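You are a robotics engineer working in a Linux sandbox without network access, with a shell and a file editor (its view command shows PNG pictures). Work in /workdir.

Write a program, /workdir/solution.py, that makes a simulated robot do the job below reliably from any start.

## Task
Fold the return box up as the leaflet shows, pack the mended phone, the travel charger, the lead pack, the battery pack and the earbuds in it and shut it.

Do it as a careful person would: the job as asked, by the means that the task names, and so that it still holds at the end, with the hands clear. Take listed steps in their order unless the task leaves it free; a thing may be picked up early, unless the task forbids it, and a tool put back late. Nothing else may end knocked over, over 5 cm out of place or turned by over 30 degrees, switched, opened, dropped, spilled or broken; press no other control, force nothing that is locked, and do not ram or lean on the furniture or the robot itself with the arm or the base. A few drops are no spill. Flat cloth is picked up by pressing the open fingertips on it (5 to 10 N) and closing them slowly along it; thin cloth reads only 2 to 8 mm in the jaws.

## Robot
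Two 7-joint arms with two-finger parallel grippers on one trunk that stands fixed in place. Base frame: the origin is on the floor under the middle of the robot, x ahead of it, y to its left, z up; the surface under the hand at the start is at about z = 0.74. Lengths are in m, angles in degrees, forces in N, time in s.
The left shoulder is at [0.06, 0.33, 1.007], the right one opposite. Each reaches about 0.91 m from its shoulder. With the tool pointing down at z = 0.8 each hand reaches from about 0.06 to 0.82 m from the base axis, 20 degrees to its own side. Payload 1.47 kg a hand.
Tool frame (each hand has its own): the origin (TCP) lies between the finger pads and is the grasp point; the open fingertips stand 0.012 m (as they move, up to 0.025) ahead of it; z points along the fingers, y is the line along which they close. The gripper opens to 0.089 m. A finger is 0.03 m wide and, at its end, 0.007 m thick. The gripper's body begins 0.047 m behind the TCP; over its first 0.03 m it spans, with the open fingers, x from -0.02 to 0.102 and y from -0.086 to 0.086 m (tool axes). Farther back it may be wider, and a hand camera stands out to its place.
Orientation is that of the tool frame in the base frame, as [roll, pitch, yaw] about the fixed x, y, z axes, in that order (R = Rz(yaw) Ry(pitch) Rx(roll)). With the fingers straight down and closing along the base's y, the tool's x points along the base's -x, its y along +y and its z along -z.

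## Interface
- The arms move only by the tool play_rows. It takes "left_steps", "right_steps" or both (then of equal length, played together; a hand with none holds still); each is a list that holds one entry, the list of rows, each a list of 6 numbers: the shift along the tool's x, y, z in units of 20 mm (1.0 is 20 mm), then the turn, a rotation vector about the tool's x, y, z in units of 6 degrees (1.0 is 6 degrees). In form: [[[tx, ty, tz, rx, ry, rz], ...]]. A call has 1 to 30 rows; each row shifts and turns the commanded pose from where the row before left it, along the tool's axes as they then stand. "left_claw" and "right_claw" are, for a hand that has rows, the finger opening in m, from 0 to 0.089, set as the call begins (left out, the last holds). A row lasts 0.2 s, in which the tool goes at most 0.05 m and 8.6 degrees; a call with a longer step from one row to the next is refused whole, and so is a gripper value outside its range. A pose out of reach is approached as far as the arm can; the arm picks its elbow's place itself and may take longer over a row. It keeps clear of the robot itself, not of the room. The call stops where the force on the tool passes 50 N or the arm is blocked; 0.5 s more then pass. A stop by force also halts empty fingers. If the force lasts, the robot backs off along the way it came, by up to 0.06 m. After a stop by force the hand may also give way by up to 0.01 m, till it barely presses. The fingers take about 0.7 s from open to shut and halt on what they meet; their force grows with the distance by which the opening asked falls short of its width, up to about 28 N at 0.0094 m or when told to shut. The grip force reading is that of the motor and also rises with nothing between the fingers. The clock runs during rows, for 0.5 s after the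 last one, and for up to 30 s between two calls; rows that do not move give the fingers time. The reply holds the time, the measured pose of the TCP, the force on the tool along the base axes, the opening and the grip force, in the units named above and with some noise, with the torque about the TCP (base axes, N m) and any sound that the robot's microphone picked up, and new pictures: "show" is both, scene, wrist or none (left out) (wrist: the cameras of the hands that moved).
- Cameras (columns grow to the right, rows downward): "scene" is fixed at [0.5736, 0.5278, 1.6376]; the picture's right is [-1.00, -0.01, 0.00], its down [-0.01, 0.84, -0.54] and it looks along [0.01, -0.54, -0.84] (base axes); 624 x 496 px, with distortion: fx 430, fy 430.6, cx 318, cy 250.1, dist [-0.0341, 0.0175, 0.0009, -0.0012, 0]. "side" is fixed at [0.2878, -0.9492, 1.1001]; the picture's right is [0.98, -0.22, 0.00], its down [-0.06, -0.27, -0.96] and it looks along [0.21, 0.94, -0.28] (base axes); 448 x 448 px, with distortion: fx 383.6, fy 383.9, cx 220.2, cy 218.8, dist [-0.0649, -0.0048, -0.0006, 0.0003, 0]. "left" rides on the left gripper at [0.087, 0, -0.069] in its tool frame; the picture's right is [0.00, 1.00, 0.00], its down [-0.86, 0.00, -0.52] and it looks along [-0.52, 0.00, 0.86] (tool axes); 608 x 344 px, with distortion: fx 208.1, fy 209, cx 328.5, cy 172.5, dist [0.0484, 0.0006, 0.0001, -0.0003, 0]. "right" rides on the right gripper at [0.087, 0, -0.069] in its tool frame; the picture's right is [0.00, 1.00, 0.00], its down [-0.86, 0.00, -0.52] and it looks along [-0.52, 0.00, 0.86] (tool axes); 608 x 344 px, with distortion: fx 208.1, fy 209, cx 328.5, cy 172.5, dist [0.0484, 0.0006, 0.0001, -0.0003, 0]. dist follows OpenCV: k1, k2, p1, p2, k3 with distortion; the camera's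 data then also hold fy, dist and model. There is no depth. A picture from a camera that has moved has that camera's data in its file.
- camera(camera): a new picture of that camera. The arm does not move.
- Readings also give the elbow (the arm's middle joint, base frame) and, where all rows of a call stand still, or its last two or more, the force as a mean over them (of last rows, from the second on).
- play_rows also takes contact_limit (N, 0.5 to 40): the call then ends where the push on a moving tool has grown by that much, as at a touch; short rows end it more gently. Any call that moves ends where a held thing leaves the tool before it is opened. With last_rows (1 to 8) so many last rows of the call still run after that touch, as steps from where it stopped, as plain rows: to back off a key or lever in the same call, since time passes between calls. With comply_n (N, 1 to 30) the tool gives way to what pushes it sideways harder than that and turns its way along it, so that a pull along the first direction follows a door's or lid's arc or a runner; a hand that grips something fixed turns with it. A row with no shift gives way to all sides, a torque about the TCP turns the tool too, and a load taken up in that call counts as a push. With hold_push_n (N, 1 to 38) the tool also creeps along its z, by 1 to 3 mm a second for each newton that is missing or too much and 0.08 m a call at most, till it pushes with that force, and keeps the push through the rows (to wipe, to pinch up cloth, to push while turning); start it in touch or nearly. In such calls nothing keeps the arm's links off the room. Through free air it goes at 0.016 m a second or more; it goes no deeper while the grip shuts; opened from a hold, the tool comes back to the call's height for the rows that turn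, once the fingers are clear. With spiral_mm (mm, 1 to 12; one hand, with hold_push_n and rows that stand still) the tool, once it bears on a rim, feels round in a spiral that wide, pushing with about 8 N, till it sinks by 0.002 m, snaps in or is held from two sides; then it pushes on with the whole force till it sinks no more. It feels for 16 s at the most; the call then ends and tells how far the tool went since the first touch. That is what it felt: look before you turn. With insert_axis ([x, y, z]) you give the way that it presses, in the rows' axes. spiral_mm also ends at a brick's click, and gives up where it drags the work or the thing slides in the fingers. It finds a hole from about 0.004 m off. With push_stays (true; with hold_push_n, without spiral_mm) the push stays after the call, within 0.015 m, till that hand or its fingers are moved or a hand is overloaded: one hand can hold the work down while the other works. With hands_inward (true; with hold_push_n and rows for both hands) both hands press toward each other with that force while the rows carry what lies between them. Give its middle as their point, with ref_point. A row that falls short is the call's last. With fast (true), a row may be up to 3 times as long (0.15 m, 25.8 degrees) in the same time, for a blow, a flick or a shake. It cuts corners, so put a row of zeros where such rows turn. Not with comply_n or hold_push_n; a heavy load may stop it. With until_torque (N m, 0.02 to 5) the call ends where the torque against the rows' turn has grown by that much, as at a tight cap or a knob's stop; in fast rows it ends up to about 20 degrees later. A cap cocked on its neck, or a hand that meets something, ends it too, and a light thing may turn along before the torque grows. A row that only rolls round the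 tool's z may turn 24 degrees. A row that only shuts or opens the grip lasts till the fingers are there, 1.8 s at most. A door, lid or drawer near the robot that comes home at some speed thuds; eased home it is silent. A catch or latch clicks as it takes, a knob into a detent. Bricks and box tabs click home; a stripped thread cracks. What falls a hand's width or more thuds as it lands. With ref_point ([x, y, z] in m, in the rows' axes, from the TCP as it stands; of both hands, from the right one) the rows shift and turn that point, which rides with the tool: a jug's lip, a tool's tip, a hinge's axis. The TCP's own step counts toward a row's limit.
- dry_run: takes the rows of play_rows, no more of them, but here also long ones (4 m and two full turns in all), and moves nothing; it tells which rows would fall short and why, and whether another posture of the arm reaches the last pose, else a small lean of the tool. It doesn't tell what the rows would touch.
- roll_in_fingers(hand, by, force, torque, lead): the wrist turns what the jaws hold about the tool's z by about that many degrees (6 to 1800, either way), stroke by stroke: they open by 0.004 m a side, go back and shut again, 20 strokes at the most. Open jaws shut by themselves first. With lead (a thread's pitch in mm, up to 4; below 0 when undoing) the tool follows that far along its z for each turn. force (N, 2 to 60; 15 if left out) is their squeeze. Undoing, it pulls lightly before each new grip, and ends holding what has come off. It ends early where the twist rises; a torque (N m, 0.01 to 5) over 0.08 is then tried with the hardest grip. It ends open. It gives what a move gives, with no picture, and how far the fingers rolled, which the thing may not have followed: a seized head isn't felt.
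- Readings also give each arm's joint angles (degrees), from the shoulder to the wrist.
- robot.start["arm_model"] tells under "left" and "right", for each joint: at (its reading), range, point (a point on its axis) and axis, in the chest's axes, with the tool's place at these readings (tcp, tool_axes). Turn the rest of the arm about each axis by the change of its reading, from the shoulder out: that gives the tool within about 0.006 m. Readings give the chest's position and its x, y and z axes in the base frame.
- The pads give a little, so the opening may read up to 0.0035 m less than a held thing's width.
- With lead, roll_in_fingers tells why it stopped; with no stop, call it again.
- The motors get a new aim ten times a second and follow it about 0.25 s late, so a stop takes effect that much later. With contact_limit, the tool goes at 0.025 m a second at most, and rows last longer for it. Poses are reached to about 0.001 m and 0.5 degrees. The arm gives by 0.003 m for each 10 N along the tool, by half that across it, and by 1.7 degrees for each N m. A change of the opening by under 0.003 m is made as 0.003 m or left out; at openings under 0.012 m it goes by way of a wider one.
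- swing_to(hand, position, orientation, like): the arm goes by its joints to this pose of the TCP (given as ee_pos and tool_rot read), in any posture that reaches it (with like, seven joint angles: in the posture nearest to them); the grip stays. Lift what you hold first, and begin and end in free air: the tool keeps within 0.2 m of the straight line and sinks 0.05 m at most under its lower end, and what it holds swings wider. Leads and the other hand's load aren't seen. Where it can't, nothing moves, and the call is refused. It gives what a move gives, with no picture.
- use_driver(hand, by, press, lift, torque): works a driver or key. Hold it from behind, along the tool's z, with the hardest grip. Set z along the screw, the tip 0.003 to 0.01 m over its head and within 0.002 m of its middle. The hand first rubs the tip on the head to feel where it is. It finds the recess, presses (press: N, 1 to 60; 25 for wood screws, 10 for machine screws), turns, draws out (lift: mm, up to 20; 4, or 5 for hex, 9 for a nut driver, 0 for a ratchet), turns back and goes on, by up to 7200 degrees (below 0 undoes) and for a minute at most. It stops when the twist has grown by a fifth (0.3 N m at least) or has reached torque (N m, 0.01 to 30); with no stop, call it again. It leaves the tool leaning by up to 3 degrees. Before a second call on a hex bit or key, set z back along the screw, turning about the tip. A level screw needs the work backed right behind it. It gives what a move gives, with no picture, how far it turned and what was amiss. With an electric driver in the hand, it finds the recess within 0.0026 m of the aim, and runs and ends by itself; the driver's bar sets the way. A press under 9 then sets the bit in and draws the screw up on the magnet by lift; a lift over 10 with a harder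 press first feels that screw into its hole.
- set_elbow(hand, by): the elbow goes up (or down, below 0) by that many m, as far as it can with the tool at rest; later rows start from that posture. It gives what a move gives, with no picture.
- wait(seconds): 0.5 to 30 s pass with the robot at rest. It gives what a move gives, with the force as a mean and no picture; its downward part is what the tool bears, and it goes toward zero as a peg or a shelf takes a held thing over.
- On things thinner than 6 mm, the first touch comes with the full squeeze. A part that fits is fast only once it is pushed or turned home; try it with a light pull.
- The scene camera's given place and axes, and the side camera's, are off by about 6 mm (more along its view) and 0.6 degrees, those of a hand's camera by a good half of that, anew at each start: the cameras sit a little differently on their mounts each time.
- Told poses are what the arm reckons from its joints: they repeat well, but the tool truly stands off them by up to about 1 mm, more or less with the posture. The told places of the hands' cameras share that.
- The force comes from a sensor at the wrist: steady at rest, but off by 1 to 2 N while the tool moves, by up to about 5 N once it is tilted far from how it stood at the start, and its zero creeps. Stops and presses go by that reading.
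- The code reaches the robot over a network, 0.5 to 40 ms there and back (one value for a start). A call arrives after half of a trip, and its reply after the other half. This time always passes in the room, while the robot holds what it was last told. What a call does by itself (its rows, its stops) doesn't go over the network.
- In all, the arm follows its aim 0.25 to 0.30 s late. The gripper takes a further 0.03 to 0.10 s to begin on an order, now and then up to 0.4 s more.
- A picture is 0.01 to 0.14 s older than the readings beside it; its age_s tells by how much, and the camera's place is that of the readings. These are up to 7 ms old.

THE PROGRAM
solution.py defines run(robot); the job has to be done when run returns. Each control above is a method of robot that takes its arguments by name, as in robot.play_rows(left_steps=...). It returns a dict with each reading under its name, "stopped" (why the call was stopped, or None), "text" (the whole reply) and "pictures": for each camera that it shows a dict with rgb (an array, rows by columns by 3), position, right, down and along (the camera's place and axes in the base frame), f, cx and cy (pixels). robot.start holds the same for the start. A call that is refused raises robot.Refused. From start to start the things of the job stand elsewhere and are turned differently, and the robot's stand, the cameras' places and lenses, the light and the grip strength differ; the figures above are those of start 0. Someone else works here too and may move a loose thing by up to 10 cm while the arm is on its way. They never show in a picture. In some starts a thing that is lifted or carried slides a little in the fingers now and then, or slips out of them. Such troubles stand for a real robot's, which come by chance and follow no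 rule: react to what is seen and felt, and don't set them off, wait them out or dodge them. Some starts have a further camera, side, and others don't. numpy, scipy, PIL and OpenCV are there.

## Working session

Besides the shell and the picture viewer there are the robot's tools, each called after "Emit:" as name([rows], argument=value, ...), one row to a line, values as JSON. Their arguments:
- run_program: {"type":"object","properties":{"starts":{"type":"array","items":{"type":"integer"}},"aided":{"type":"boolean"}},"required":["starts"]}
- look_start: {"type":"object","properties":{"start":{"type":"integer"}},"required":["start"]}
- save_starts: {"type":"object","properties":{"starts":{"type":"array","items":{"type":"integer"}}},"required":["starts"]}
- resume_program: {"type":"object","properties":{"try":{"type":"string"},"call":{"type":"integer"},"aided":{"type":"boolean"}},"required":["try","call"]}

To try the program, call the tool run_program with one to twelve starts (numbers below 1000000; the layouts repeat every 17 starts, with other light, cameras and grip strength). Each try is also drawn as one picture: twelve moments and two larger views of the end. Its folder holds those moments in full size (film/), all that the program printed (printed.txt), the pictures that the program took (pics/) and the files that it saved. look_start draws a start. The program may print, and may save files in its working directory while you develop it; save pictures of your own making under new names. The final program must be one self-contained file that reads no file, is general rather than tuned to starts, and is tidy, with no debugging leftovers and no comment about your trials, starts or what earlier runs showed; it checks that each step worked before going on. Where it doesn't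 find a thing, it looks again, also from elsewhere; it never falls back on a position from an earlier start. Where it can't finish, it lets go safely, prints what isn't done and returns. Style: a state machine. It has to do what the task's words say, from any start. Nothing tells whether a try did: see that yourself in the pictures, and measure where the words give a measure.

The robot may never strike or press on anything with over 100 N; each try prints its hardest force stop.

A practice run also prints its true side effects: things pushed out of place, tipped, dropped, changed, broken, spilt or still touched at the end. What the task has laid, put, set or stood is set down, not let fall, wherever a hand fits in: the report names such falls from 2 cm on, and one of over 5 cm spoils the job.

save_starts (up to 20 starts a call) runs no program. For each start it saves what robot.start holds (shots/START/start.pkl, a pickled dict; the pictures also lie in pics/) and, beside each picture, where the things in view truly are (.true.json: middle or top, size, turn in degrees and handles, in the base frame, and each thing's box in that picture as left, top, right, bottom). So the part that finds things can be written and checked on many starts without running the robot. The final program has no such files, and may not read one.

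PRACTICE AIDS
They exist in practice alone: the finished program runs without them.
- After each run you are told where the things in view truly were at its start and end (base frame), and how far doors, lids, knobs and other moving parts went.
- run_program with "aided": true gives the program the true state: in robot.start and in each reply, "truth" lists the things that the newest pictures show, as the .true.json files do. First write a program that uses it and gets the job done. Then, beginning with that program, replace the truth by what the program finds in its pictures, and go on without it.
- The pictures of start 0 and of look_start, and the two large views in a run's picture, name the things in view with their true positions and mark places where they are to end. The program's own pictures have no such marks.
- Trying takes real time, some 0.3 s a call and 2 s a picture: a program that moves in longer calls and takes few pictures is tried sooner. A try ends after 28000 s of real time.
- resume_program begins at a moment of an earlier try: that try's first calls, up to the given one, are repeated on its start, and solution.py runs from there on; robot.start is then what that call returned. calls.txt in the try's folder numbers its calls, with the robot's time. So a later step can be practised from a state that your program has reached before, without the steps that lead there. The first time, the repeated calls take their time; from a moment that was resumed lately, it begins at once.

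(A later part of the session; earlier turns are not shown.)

View /workdir/runs/078_start205/film.png

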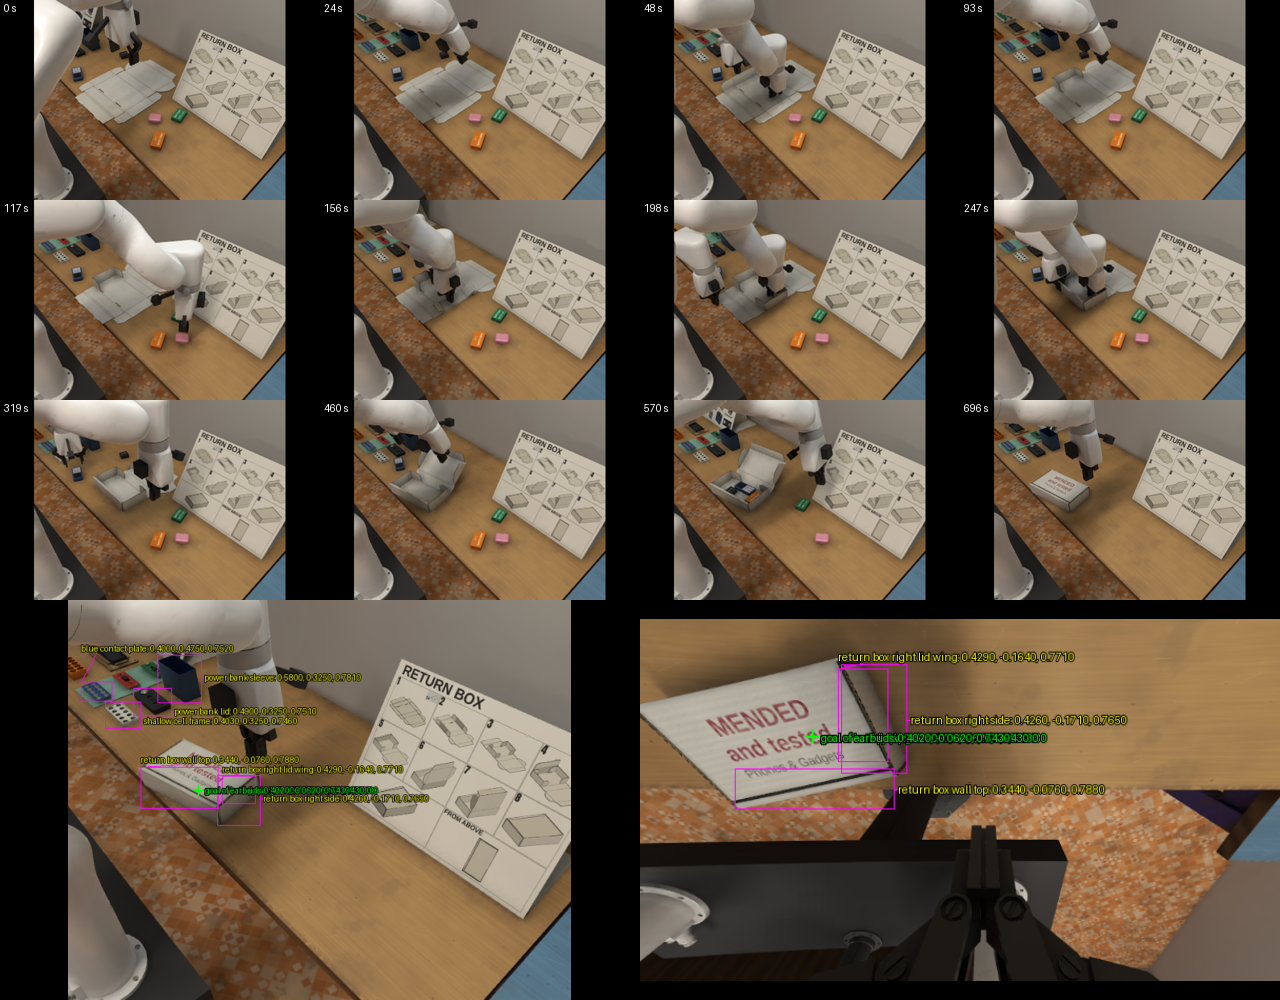

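View /workdir/runs/078_start208/film.png

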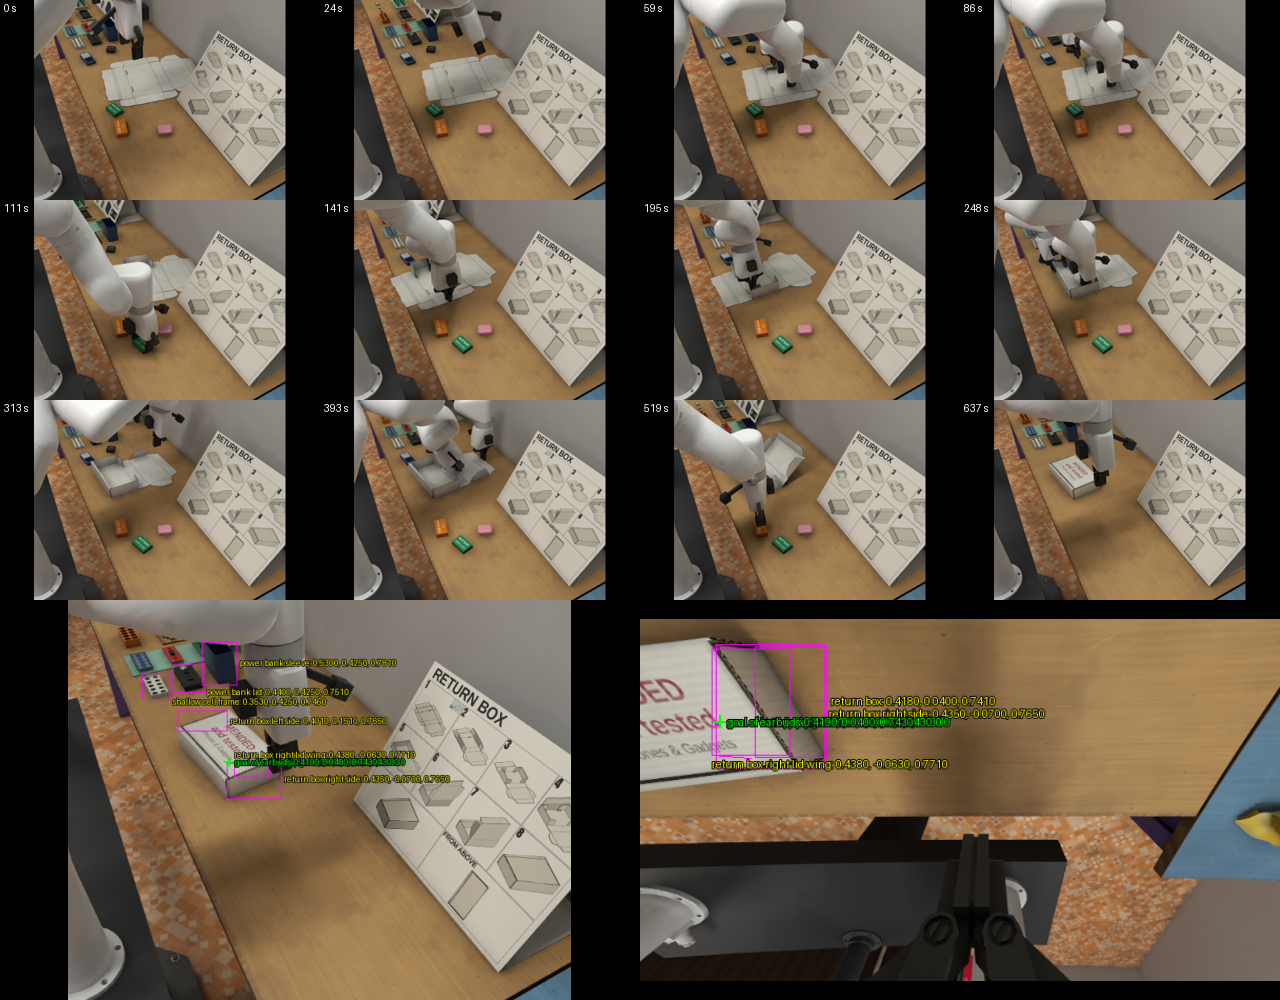

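Emit:
run_program(starts=[210,211,212,213,214,215])

```text
start 210: the program ran to its end; ended at 643 s after 343 calls; force stops 0; side effects: none; picture: runs/079_start210/film.png
truly, at the start (base frame, m): return box middle [0.506, -0.004, 0.741], turned -81.0 degrees; mended phone middle [0.641, 0.231, 0.748], turned 93.0 degrees; return box inside top [0.508, -0.004, 0.743], turned -81.0 degrees; travel charger middle [0.473, 0.28, 0.751], turned -98.0 degrees; lead pack middle [0.447, -0.226, 0.75], turned 107.0 degrees; battery pack middle [0.618, -0.249, 0.748], turned -139.0 degrees; earbuds middle [0.469, -0.313, 0.751], turned -166.0 degrees; return box left side middle [0.484, 0.129, 0.741], turned to 0.0 degrees (shut 90.0, open 0.0); return box left front ear middle [0.398, 0.115, 0.741], turned to -0.0 degrees (shut 90.0, open 0.0); return box right side middle [0.528, -0.137, 0.741], turned to 0.0 degrees (shut 90.0, open 0.0); return box left back ear middle [0.567, 0.143, 0.741], turned to 0.0 degrees (shut 90.0, open 0.0); return box right front ear middle [0.442, -0.151, 0.741], turned to -0.0 degrees (shut 90.0, open 0.0); return box front wall middle [0.422, -0.018, 0.741], turned to -0.0 degrees (shut 90.0, open 0.0); return box right back ear middle [0.611, -0.123, 0.741], turned to 0.0 degrees (shut 90.0, open 0.0); return box wall top middle [0.395, -0.022, 0.741], turned to -0.0 degrees (shut 90.0, open 0.0); return box inner wall middle [0.369, -0.026, 0.741], turned to -0.0 degrees (shut 90.0, open 0.0)
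truly, at the end (base frame, m): return box middle [0.446, 0.018, 0.741], turned -73.0 degrees; mended phone middle [0.477, 0.026, 0.751], turned 17.0 degrees; return box inside top [0.448, 0.019, 0.743], turned -73.0 degrees; travel charger middle [0.414, 0.045, 0.754], turned -163.0 degrees; lead pack middle [0.473, -0.058, 0.753], turned 17.0 degrees; battery pack middle [0.426, 0.095, 0.751], turned -163.0 degrees; earbuds middle [0.434, -0.008, 0.754], turned -163.0 degrees; shallow cell frame middle [0.453, 0.425, 0.746], turned -90.0 degrees; return box left lid wing middle [0.419, 0.122, 0.771], turned to 90.0 degrees (shut 90.0, open 0.0); return box left side middle [0.414, 0.125, 0.765], turned to 89.6 degrees (shut 90.0, open 0.0); return box left back ear middle [0.477, 0.117, 0.765], turned to 89.4 degrees (shut 90.0, open 0.0); power bank lid middle [0.54, 0.425, 0.751], turned -90.0 degrees; return box left front ear middle [0.366, 0.08, 0.765], turned to 89.6 degrees (shut 90.0, open 0.0); return box right front ear middle [0.415, -0.078, 0.765], turned to 89.6 degrees (shut 90.0, open 0.0); return box right side middle [0.479, -0.089, 0.765], turned to 89.3 degrees (shut 90.0, open 0.0); return box right lid wing middle [0.481, -0.081, 0.771], turned to 94.9 degrees (shut 90.0, open 0.0)
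truly, parts that move: return box left side turns from 90 (shut) to 0 (open) degrees: 0 at the start, 0 to 152.4 on the way, 89.6 at the end; return box left front ear turns from 90 (shut) to 0 (open) degrees: -0 at the start, -51.1 to 150.5 on the way, 89.6 at the end; return box right side turns from 90 (shut) to 0 (open) degrees: 0 at the start, 0 to 152.9 on the way, 89.3 at the end; return box left back ear turns from 90 (shut) to 0 (open) degrees: 0 at the start, -51.1 to 144.2 on the way, 89.4 at the end; return box right front ear turns from 90 (shut) to 0 (open) degrees: -0 at the start, -53.1 to 147.3 on the way, 89.6 at the end; return box front wall turns from 90 (shut) to 0 (open) degrees: -0 at the start, -0.1 to 91 on the way, 89.4 at the end; return box right back ear turns from 90 (shut) to 0 (open) degrees: 0 at the start, -53.1 to 140.9 on the way, 89.4 at the end; return box wall top turns from 90 (shut) to 0 (open) degrees: -0 at the start, -0.1 to 98.4 on the way, 90.7 at the end

start 211: the program ran to its end; ended at 686 s after 380 calls; force stops 0; side effects: none; picture: runs/079_start211/film.png
truly, at the start (base frame, m): return box middle [0.498, 0.029, 0.741], turned -71.0 degrees; mended phone middle [0.498, 0.342, 0.748], turned -1.0 degrees; return box inside top [0.499, 0.03, 0.743], turned -71.0 degrees; travel charger middle [0.575, 0.285, 0.751], turned -83.0 degrees; lead pack middle [0.411, -0.248, 0.75], turned 18.0 degrees; battery pack middle [0.499, -0.206, 0.748], turned 160.0 degrees; earbuds middle [0.599, -0.152, 0.751], turned -2.0 degrees; return box left side middle [0.453, 0.157, 0.741], turned to 0.0 degrees (shut 90.0, open 0.0); return box right front ear middle [0.46, -0.127, 0.741], turned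 to -0.0 degrees (shut 90.0, open 0.0); return box left front ear middle [0.371, 0.128, 0.741], turned to -0.0 degrees (shut 90.0, open 0.0); return box inner wall middle [0.367, -0.016, 0.741], turned to -0.0 degrees (shut 90.0, open 0.0); return box wall top middle [0.392, -0.008, 0.741], turned to -0.0 degrees (shut 90.0, open 0.0); return box left back ear middle [0.534, 0.184, 0.741], turned to 0.0 degrees (shut 90.0, open 0.0); return box front wall middle [0.417, 0.001, 0.741], turned to -0.0 degrees (shut 90.0, open 0.0); return box right side middle [0.542, -0.098, 0.741], turned to 0.0 degrees (shut 90.0, open 0.0); return box left lid wing middle [0.616, 0.202, 0.741], turned to 0.0 degrees (shut 90.0, open 0.0)
truly, at the end (base frame, m): return box middle [0.438, 0.085, 0.741], turned -82.0 degrees; mended phone middle [0.469, 0.09, 0.751], turned 8.0 degrees; return box inside top [0.439, 0.085, 0.743], turned -82.0 degrees; travel charger middle [0.412, 0.116, 0.754], turned -172.0 degrees; lead pack middle [0.452, 0.006, 0.753], turned 9.0 degrees; battery pack middle [0.429, 0.164, 0.751], turned 8.0 degrees; earbuds middle [0.421, 0.06, 0.754], turned 8.0 degrees; return box left lid wing middle [0.427, 0.192, 0.771], turned to 90.2 degrees (shut 90.0, open 0.0); return box left side middle [0.422, 0.196, 0.765], turned to 89.4 degrees (shut 90.0, open 0.0); return box left front ear middle [0.368, 0.159, 0.765], turned to 89.6 degrees (shut 90.0, open 0.0); return box left back ear middle [0.484, 0.178, 0.765], turned to 89.4 degrees (shut 90.0, open 0.0); return box lid middle [0.445, 0.086, 0.788], turned to 92.8 degrees (shut 90.0, open 0.0); return box wall top middle [0.38, 0.077, 0.789], turned to 90.3 degrees (shut 90.0, open 0.0); return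 box lid flap middle [0.388, 0.078, 0.769], turned to 86.8 degrees (shut 90.0, open 0.0); return box inner wall middle [0.383, 0.077, 0.765], turned to 88.9 degrees (shut 90.0, open 0.0); return box front wall middle [0.376, 0.077, 0.765], turned to 89.4 degrees (shut 90.0, open 0.0)
truly, parts that move: return box left side turns from 90 (shut) to 0 (open) degrees: 0 at the start, 0 to 152.9 on the way, 89.4 at the end; return box right front ear turns from 90 (shut) to 0 (open) degrees: -0 at the start, -51.4 to 150.3 on the way, 89.6 at the end; return box left front ear turns from 90 (shut) to 0 (open) degrees: -0 at the start, -52.9 to 152.7 on the way, 89.6 at the end; return box inner wall turns from 90 (shut) to 0 (open) degrees: -0 at the start, -1.7 to 109 on the way, 88.9 at the end; return box wall top turns from 90 (shut) to 0 (open) degrees: -0 at the start, -1.2 to 98.5 on the way, 90.3 at the end; return box left back ear turns from 90 (shut) to 0 (open) degrees: 0 at the start, -52.9 to 145 on the way, 89.4 at the end; return box front wall turns from 90 (shut) to 0 (open) degrees: -0 at the start, -0.1 to 90.6 on the way, 89.4 at the end; return box right side turns from 90 (shut) to 0 (open) degrees: 0 at the start, 0 to 152.4 on the way, 89.9 at the end
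PACK (packing): the travel charger is not where it was
PACK (packing): the load left the fingers

start 212: the program ran to its end; ended at 669 s after 346 calls; force stops 0; side effects: none; picture: runs/079_start212/film.png
truly, at the start (base frame, m): return box middle [0.393, 0.117, 0.741], turned -79.0 degrees; mended phone middle [0.594, 0.314, 0.748], turned -158.0 degrees; return box inside top [0.395, 0.117, 0.743], turned -79.0 degrees; travel charger middle [0.453, 0.411, 0.751], turned -110.0 degrees; lead pack middle [0.419, -0.117, 0.75], turned 152.0 degrees; battery pack middle [0.408, -0.297, 0.748], turned 31.0 degrees; earbuds middle [0.468, -0.188, 0.751], turned -9.0 degrees; return box left back ear middle [0.45, 0.265, 0.741], turned to 0.0 degrees (shut 90.0, open 0.0); return box left side middle [0.367, 0.249, 0.741], turned to 0.0 degrees (shut 90.0, open 0.0); return box left lid wing middle [0.534, 0.271, 0.741], turned to 0.0 degrees (shut 90.0, open 0.0); return box back wall middle [0.477, 0.133, 0.741], turned to -0.0 degrees (shut 90.0, open 0.0); return box left front ear middle [0.281, 0.233, 0.741], turned to -0.0 degrees (shut 90.0, open 0.0); return box right side middle [0.419, -0.016, 0.741], turned to 0.0 degrees (shut 90.0, open 0.0); return box lid middle [0.555, 0.148, 0.741], turned to -0.0 degrees (shut 90.0, open 0.0); return box leaflet middle [0.637, -0.305, 0.873], turned -90.0 degrees; return box right back ear middle [0.502, 0.001, 0.741], turned to 0.0 degrees (shut 90.0, open 0.0)
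truly, at the end (base frame, m): return box middle [0.405, 0.099, 0.741], turned -73.0 degrees; mended phone middle [0.435, 0.112, 0.751], turned -162.0 degrees; return box inside top [0.407, 0.1, 0.743], turned -73.0 degrees; travel charger middle [0.375, 0.127, 0.754], turned -163.0 degrees; lead pack middle [0.431, 0.025, 0.753], turned 18.0 degrees; battery pack middle [0.384, 0.175, 0.751], turned 18.0 degrees; earbuds middle [0.393, 0.072, 0.754], turned 18.0 degrees; return box left lid wing middle [0.378, 0.203, 0.771], turned to 89.9 degrees (shut 90.0, open 0.0); return box left side middle [0.372, 0.206, 0.765], turned to 89.3 degrees (shut 90.0, open 0.0); return box left back ear middle [0.436, 0.198, 0.765], turned to 89.4 degrees (shut 90.0, open 0.0); return box left front ear middle [0.325, 0.161, 0.765], turned to 89.6 degrees (shut 90.0, open 0.0); return box lid middle [0.412, 0.101, 0.788], turned to 92.8 degrees (shut 90.0, open 0.0); return box leaflet middle [0.637, -0.305, 0.873], turned -90.0 degrees; return box back wall middle [0.465, 0.118, 0.765], turned to 87.3 degrees (shut 90.0, open 0.0); return box wall top middle [0.349, 0.082, 0.789], turned to 90.5 degrees (shut 90.0, open 0.0); return box lid flap middle [0.357, 0.084, 0.769], turned to 86.7 degrees (shut 90.0, open 0.0)
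truly, parts that move: return box left back ear turns from 90 (shut) to 0 (open) degrees: 0 at the start, -51.4 to 145.1 on the way, 89.4 at the end; return box left side turns from 90 (shut) to 0 (open) degrees: 0 at the start, 0 to 152.5 on the way, 89.3 at the end; return box left lid wing turns from 90 (shut) to 0 (open) degrees: 0 at the start, 0 to 156.2 on the way, 89.9 at the end; return box back wall turns from 90 (shut) to 0 (open) degrees: -0 at the start, -0.2 to 90.5 on the way, 87.3 at the end; return box left front ear turns from 90 (shut) to 0 (open) degrees: -0 at the start, -51.5 to 153.6 on the way, 89.6 at the end; return box right side turns from 90 (shut) to 0 (open) degrees: 0 at the start, 0 to 152.7 on the way, 89.3 at the end; return box lid turns from 90 (shut) to 0 (open) degrees: -0 at the start, -0.3 to 92.8 on the way, 92.8 at the end; return box right back ear turns from 90 (shut) to 0 (open) degrees: 0 at the start, -52.2 to 140.8 on the way, 89.4 at the end

start 213: the program ran to its end; ended at 611 s after 333 calls; force stops 0; side effects: none; picture: runs/079_start213/film.png
truly, at the start (base frame, m): return box middle [0.444, -0.004, 0.741], turned -65.0 degrees; mended phone middle [0.42, 0.29, 0.748], turned -161.0 degrees; return box inside top [0.446, -0.003, 0.743], turned -65.0 degrees; travel charger middle [0.582, 0.245, 0.751], turned -179.0 degrees; lead pack middle [0.342, -0.342, 0.75], turned -113.0 degrees; battery pack middle [0.36, -0.237, 0.748], turned -23.0 degrees; earbuds middle [0.48, -0.288, 0.751], turned 113.0 degrees; return box left back ear middle [0.463, 0.154, 0.741], turned to 0.0 degrees (shut 90.0, open 0.0); return box right front ear middle [0.423, -0.163, 0.741], turned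 to -0.0 degrees (shut 90.0, open 0.0); return box left side middle [0.386, 0.118, 0.741], turned to 0.0 degrees (shut 90.0, open 0.0); return box right side middle [0.502, -0.126, 0.741], turned to 0.0 degrees (shut 90.0, open 0.0); return box left lid wing middle [0.542, 0.181, 0.741], turned to 0.0 degrees (shut 90.0, open 0.0); return box left front ear middle [0.307, 0.08, 0.741], turned to -0.0 degrees (shut 90.0, open 0.0); return box front wall middle [0.367, -0.041, 0.741], turned to -0.0 degrees (shut 90.0, open 0.0); return box wall top middle [0.343, -0.052, 0.741], turned to -0.0 degrees (shut 90.0, open 0.0); return box inner wall middle [0.319, -0.063, 0.741], turned to -0.0 degrees (shut 90.0, open 0.0)
truly, at the end (base frame, m): return box middle [0.418, 0.04, 0.741], turned -82.0 degrees; mended phone middle [0.449, 0.043, 0.751], turned -172.0 degrees; return box inside top [0.419, 0.04, 0.743], turned -82.0 degrees; travel charger middle [0.392, 0.07, 0.754], turned -173.0 degrees; lead pack middle [0.431, -0.039, 0.753], turned -173.0 degrees; battery pack middle [0.409, 0.118, 0.751], turned -172.0 degrees; earbuds middle [0.399, 0.014, 0.754], turned -172.0 degrees; return box left lid wing middle [0.408, 0.146, 0.771], turned to 89.8 degrees (shut 90.0, open 0.0); return box left side middle [0.403, 0.15, 0.765], turned to 89.3 degrees (shut 90.0, open 0.0); power bank lid middle [0.44, 0.425, 0.751], turned -90.0 degrees; power bank sleeve middle [0.53, 0.425, 0.781], turned -90.0 degrees; shallow cell frame middle [0.353, 0.425, 0.746], turned -90.0 degrees; return box left back ear middle [0.465, 0.132, 0.765], turned to 89.4 degrees (shut 90.0, open 0.0); return box left front ear middle [0.349, 0.114, 0.765], turned to 89.6 degrees (shut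 90.0, open 0.0); return box right side middle [0.433, -0.071, 0.765], turned to 89.3 degrees (shut 90.0, open 0.0); return box leaflet middle [0.665, -0.395, 0.873], turned -94.0 degrees
truly, parts that move: return box left back ear turns from 90 (shut) to 0 (open) degrees: 0 at the start, -44.4 to 145 on the way, 89.4 at the end; return box right front ear turns from 90 (shut) to 0 (open) degrees: -0 at the start, -49.9 to 148.5 on the way, 89.6 at the end; return box left side turns from 90 (shut) to 0 (open) degrees: 0 at the start, 0 to 150.6 on the way, 89.3 at the end; return box right side turns from 90 (shut) to 0 (open) degrees: 0 at the start, 0 to 152 on the way, 89.3 at the end; return box left lid wing turns from 90 (shut) to 0 (open) degrees: 0 at the start, 0 to 156.1 on the way, 89.8 at the end; return box left front ear turns from 90 (shut) to 0 (open) degrees: -0 at the start, -44.4 to 152.7 on the way, 89.6 at the end; return box front wall turns from 90 (shut) to 0 (open) degrees: -0 at the start, -0.1 to 90.6 on the way, 89.4 at the end; return box wall top turns from 90 (shut) to 0 (open) degrees: -0 at the start, -0 to 98.5 on the way, 90.8 at the end

start 214: the program ran to its end; ended at 700 s after 381 calls; force stops 0; side effects: none; picture: runs/079_start214/film.png
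truly, at the start (base frame, m): return box middle [0.524, -0.111, 0.741], turned -79.0 degrees; mended phone middle [0.479, 0.127, 0.748], turned -146.0 degrees; return box inside top [0.525, -0.111, 0.743], turned -79.0 degrees; travel charger middle [0.721, 0.127, 0.751], turned -79.0 degrees; lead pack middle [0.512, -0.464, 0.75], turned 29.0 degrees; battery pack middle [0.442, -0.372, 0.748], turned -126.0 degrees; earbuds middle [0.521, -0.355, 0.751], turned 168.0 degrees; return box leaflet middle [0.699, -0.488, 0.873], turned -80.0 degrees; return box right front ear middle [0.463, -0.26, 0.741], turned to -0.0 degrees (shut 90.0, open 0.0); return box left front ear middle [0.412, 0.005, 0.741], turned to -0.0 degrees (shut 90.0, open 0.0); return box right side middle [0.549, -0.244, 0.741], turned to 0.0 degrees (shut 90.0, open 0.0); return box left side middle [0.498, 0.022, 0.741], turned to 0.0 degrees (shut 90.0, open 0.0); return box wall top middle [0.413, -0.132, 0.741], turned to -0.0 degrees (shut 90.0, open 0.0); return box front wall middle [0.44, -0.127, 0.741], turned to -0.0 degrees (shut 90.0, open 0.0); return box inner wall middle [0.387, -0.137, 0.741], turned to -0.0 degrees (shut 90.0, open 0.0); return box right back ear middle [0.632, -0.228, 0.741], turned to 0.0 degrees (shut 90.0, open 0.0)
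truly, at the end (base frame, m): return box middle [0.401, 0.023, 0.741], turned -89.0 degrees; mended phone middle [0.434, 0.02, 0.751], turned -179.0 degrees; return box inside top [0.403, 0.023, 0.743], turned -89.0 degrees; travel charger middle [0.379, 0.058, 0.754], turned 1.0 degrees; lead pack middle [0.406, -0.058, 0.753], turned 1.0 degrees; battery pack middle [0.403, 0.101, 0.751], turned -179.0 degrees; earbuds middle [0.38, 0.001, 0.754], turned -179.0 degrees; shallow cell frame middle [0.403, 0.325, 0.746], turned -90.0 degrees; power bank lid middle [0.49, 0.325, 0.751], turned -90.0 degrees; power bank sleeve middle [0.58, 0.325, 0.781], turned -90.0 degrees; return box left lid wing middle [0.404, 0.13, 0.771], turned to 90.1 degrees (shut 90.0, open 0.0); return box left side middle [0.4, 0.135, 0.765], turned to 89.2 degrees (shut 90.0, open 0.0); blue contact plate middle [0.4, 0.475, 0.752], turned -90.0 degrees; return box left back ear middle [0.458, 0.109, 0.765], turned to 89.4 degrees (shut 90.0, open 0.0); return box left front ear middle [0.342, 0.105, 0.765], turned to 89.6 degrees (shut 90.0, open 0.0); red contact plate middle [0.488, 0.475, 0.756], turned -90.0 degrees
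truly, parts that move: return box right front ear turns from 90 (shut) to 0 (open) degrees: -0 at the start, -54.9 to 148.7 on the way, 89.6 at the end; return box left front ear turns from 90 (shut) to 0 (open) degrees: -0 at the start, -49.4 to 151.8 on the way, 89.6 at the end; return box right side turns from 90 (shut) to 0 (open) degrees: 0 at the start, 0 to 153.5 on the way, 89.2 at the end; return box left side turns from 90 (shut) to 0 (open) degrees: 0 at the start, 0 to 151.9 on the way, 89.2 at the end; return box wall top turns from 90 (shut) to 0 (open) degrees: -0 at the start, -0.7 to 98.4 on the way, 89.7 at the end; return box front wall turns from 90 (shut) to 0 (open) degrees: -0 at the start, -0.6 to 90.7 on the way, 89.4 at the end; return box inner wall turns from 90 (shut) to 0 (open) degrees: -0 at the start, -0.3 to 109.7 on the way, 90.8 at the end; return box right back ear turns from 90 (shut) to 0 (open) degrees: 0 at the start, -54.9 to 139.8 on the way, 89.4 at the end
PACK (packing): the load left the fingers

start 215: the program ran to its end; ended at 669 s after 369 calls; force stops 0; side effects: none; picture: runs/079_start215/film.png
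truly, at the start (base frame, m): return box middle [0.382, 0.005, 0.741], turned -69.0 degrees; mended phone middle [0.39, 0.286, 0.748], turned 107.0 degrees; return box inside top [0.383, 0.006, 0.743], turned -69.0 degrees; travel charger middle [0.274, 0.201, 0.751], turned -164.0 degrees; lead pack middle [0.33, -0.325, 0.75], turned -154.0 degrees; battery pack middle [0.458, -0.26, 0.748], turned -18.0 degrees; earbuds middle [0.264, -0.198, 0.751], turned 10.0 degrees; return box leaflet middle [0.615, -0.365, 0.873], turned -92.0 degrees; return box right side middle [0.429, -0.121, 0.741], turned to 0.0 degrees (shut 90.0, open 0.0); return box right front ear middle [0.347, -0.152, 0.741], turned to -0.0 degrees (shut 90.0, open 0.0); return box left back ear middle [0.414, 0.162, 0.741], turned to 0.0 degrees (shut 90.0, open 0.0); return box right back ear middle [0.508, -0.091, 0.741], turned to 0.0 degrees (shut 90.0, open 0.0); return box left lid wing middle [0.495, 0.181, 0.741], turned to 0.0 degrees (shut 90.0, open 0.0); return box left side middle [0.334, 0.132, 0.741], turned to 0.0 degrees (shut 90.0, open 0.0); return box back wall middle [0.461, 0.035, 0.741], turned to -0.0 degrees (shut 90.0, open 0.0); return box lid middle [0.536, 0.063, 0.741], turned to -0.0 degrees (shut 90.0, open 0.0)
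truly, at the end (base frame, m): return box middle [0.374, 0.038, 0.741], turned -77.0 degrees; mended phone middle [0.404, 0.049, 0.751], turned 13.0 degrees; return box inside top [0.376, 0.039, 0.743], turned -77.0 degrees; travel charger middle [0.342, 0.067, 0.754], turned -167.0 degrees; lead pack middle [0.395, -0.039, 0.753], turned -167.0 degrees; battery pack middle [0.359, 0.119, 0.751], turned -167.0 degrees; earbuds middle [0.36, 0.014, 0.754], turned 13.0 degrees; return box left lid wing middle [0.355, 0.144, 0.771], turned to 89.5 degrees (shut 90.0, open 0.0); return box leaflet middle [0.615, -0.365, 0.873], turned -92.0 degrees; return box left side middle [0.35, 0.147, 0.765], turned to 89.2 degrees (shut 90.0, open 0.0); return box left back ear middle [0.412, 0.134, 0.765], turned to 89.4 degrees (shut 90.0, open 0.0); power bank sleeve middle [0.48, 0.475, 0.781], turned -90.0 degrees; power bank lid middle [0.39, 0.475, 0.751], turned -90.0 degrees; return box left front ear middle [0.299, 0.106, 0.765], turned to 89.6 degrees (shut 90.0, open 0.0); shallow cell frame middle [0.303, 0.475, 0.746], turned -90.0 degrees; return box right side middle [0.398, -0.071, 0.765], turned to 89.2 degrees (shut 90.0, open 0.0)
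truly, parts that move: return box right side turns from 90 (shut) to 0 (open) degrees: 0 at the start, 0 to 153.6 on the way, 89.2 at the end; return box right front ear turns from 90 (shut) to 0 (open) degrees: -0 at the start, -55.5 to 149.3 on the way, 89.6 at the end; return box left back ear turns from 90 (shut) to 0 (open) degrees: 0 at the start, -50.5 to 144.1 on the way, 89.4 at the end; return box right back ear turns from 90 (shut) to 0 (open) degrees: 0 at the start, -55.4 to 142.2 on the way, 89.4 at the end; return box left lid wing turns from 90 (shut) to 0 (open) degrees: 0 at the start, 0 to 158.4 on the way, 89.5 at the end; return box left side turns from 90 (shut) to 0 (open) degrees: 0 at the start, 0 to 152.2 on the way, 89.2 at the end; return box back wall turns from 90 (shut) to 0 (open) degrees: -0 at the start, -0.3 to 90.5 on the way, 87.3 at the end; return box lid turns from 90 (shut) to 0 (open) degrees: -0 at the start, -1.7 to 92.8 on the way, 92.7 at the end
PACK (packing): the load left the fingers
```

```bash
cd /workdir && for s in 210 211 212 213 214 215; do echo "== $s"; cat runs/079_start$s/printed.txt; done; python3 - <<'E'
from PIL import Image
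import glob
ims=[]
for r,s in [('078',204),('078',206),('078',207),('078',209)]+[('079',k) for k in range(210,216)]:
    im=Image.open(f'runs/{r}_start{s}/film.png').convert('RGB')
    W,H=im.size
    c=im.crop((0,600,W,H)).resize((640,200))
    ims.append(c)
out=Image.new('RGB',(1280,1000))
for i,c in enumerate(ims):
    out.paste(c,((i%2)*640,(i//2)*200))
out.save('/tmp/ends.png')
E
```

```text
== 210
== 211
PACK (packing): the travel charger is not where it was
PACK (packing): the load left the fingers
== 212
== 213
== 214
PACK (packing): the load left the fingers
== 215
PACK (packing): the load left the fingers
```

View /tmp/ends.png

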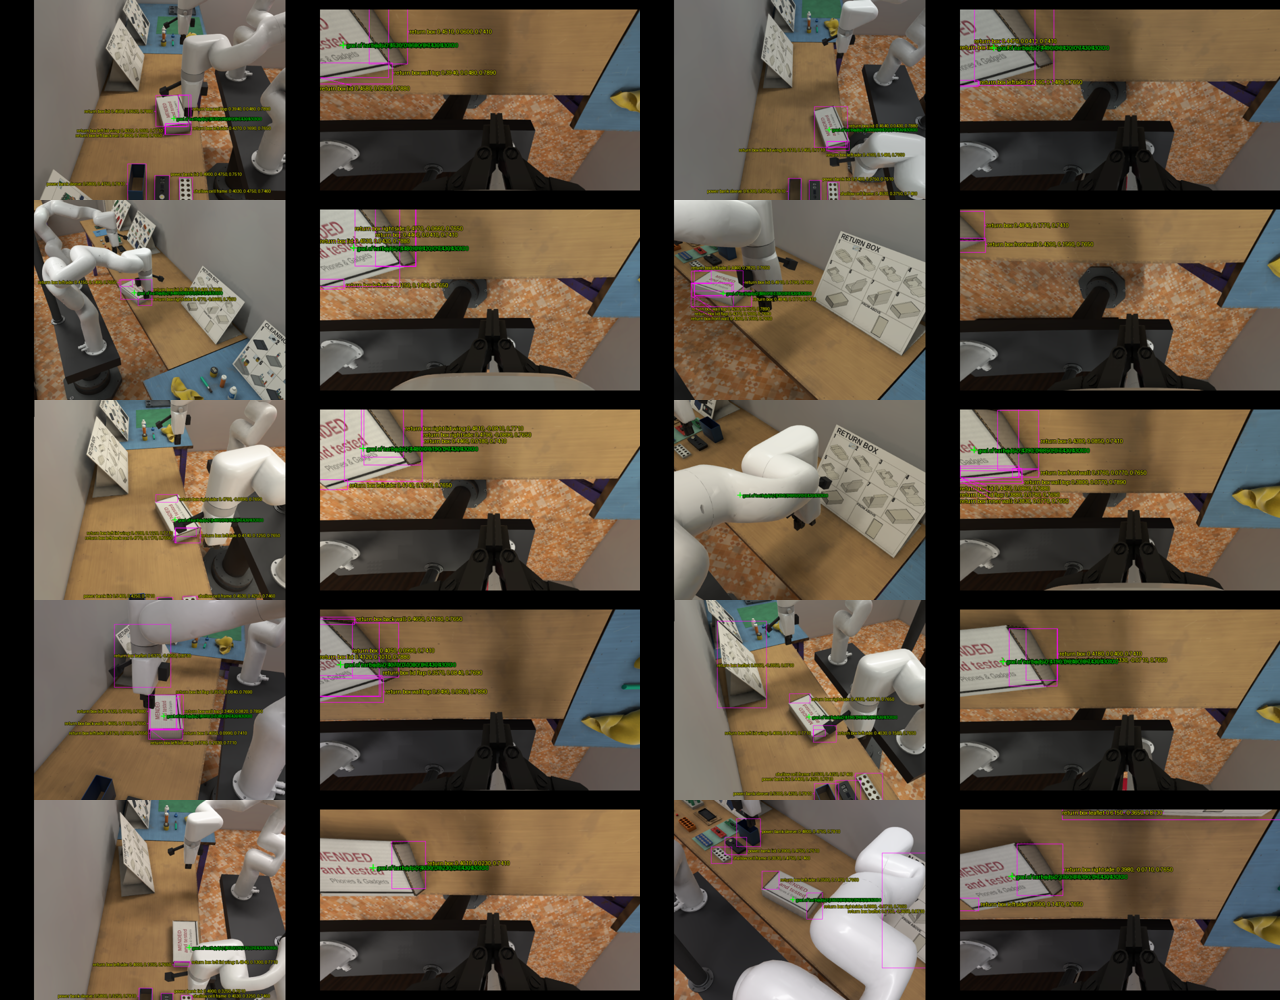

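```bash
cd /workdir && for s in 211 214 215; do echo "== $s"; wc -l runs/079_start$s/calls.txt; grep -n -i -E "left the|slip|thud|lost|leav" runs/079_start$s/calls.txt | cut -c1-260 | head -8; done; head -5 runs/079_start211/calls.txt | cut -c1-250; grep -n "left the fingers" -B25 -A6 solution.py | head -120
```

```text
== 211
380 runs/079_start211/calls.txt
== 214
381 runs/079_start214/calls.txt
== 215
369 runs/079_start215/calls.txt
1 3.7 s swing_to
2 7.5 s swing_to
3 8.7 s play_rows
4 8.7 s camera
5 8.8 s camera
400-
401-    def move(self, ways, jaws=None, pause=0, step=ROW_SHIFT, free=False, holding=False, **options):
402-        """Plays ways (hand: list of poses), then `pause` still rows. Tells whether a touch ended it.
403-
404-        `free` says that the ways end in free air, where falling short does no harm and aim and true pose
405-        can be brought into step.
406-        """
407-        jaws = jaws or {}
408-        paths = self.paths({**{hand: [self.aim[hand]] for hand in jaws}, **ways}, step)
409-        for path in paths.values():
410-            path += [path[-1]] * pause
411-        options.update({f'{hand}_claw': float(np.clip(width, 0, 89)) / 1000 for hand, width in jaws.items()})
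412-        done, total = 0, len(next(iter(paths.values()))) - 1
413-        while done < total:
414-            last = min(total, done + self.ROWS_PER_CALL)
415-            for hand, path in paths.items():
416-                options[f'{hand}_steps'] = [[self.row(*path[i:i + 2]) for i in range(done, last)]]
417-            reply = self.note(self.robot.play_rows(**options))
418-            short = 'out of reach' in reply['text']
419-            for hand, path in paths.items():
420-                self.aim[hand] = path[last]
421-            if reply['stopped'] or short or 'hold_push_n' in options or (free and last == total):
422-                self.aim.update({hand: self.pose(hand) for hand in paths})
423-            if 'held thing' in str(reply['stopped']):
424-                if holding:
425:                    raise Slipped('the load left the fingers')
426-                rest = {hand: path[last:] for hand, path in paths.items()}
427-                return self.move(rest, free=free)
428-            if reply['stopped'] and 'contact_limit' in options:
429-                return True
430-            if reply['stopped'] or (short and not free):
431-                raise Trouble(f'the arm was held up: {reply["stopped"] or "out of reach"}')
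--
1921-    def bring(self, hand, way, end, start):
1922-        """Carries a load along a way and sets it down at the end; where that fails, back at the start."""
1923-        width = self.arms.opening(hand)
1924-        try:
1925-            self.arms.go(hand, *way, pause=2, free=True, holding=True)
1926-            self.set_down(hand, end, width)
1927-        except Slipped:
1928-            raise
1929-        except Trouble:
1930-            reached = np.argmin([length((pose - self.arms.aim[hand])[:2, 3]) for pose in way])
1931-            self.arms.go(hand, *way[reached::-1], free=True, holding=True)
1932-            self.set_down(hand, start, width)
1933-            self.doubts.update({name: self.things[name][:3, 3] for name in self.packed})
1934-            raise
1935-
1936-    def set_down(self, hand, tool, width):
1937-        """Lowers a load until it rests, and lets go if that is where it should."""
1938-        self.arms.go(hand, shifted(tool, 50 * UP), shifted(tool, 26 * UP), holding=True)
1939-        for limit in (3, 7):
1940-            self.arms.go(hand, shifted(tool, -1.5 * UP), contact_limit=limit, holding=True)
1941-            if (self.arms.pose(hand) - tool)[2, 3] < 12:
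1942-                break
1943-        else:
1944-            raise Trouble('something is in the way of the load')
1945-        if abs(self.arms.opening(hand) - width) > 6:
1946:            raise Slipped('the load left the fingers')
1947-        self.arms.go(hand, jaws=width + 5, pause=3)
1948-        away = drawn_back(self.arms.aim[hand])
1949-        self.arms.go(hand, away, raised(away, 80), pause=1, free=True)
1950-
1951-    # ------------------------------------------------------------ shutting
1952-
```

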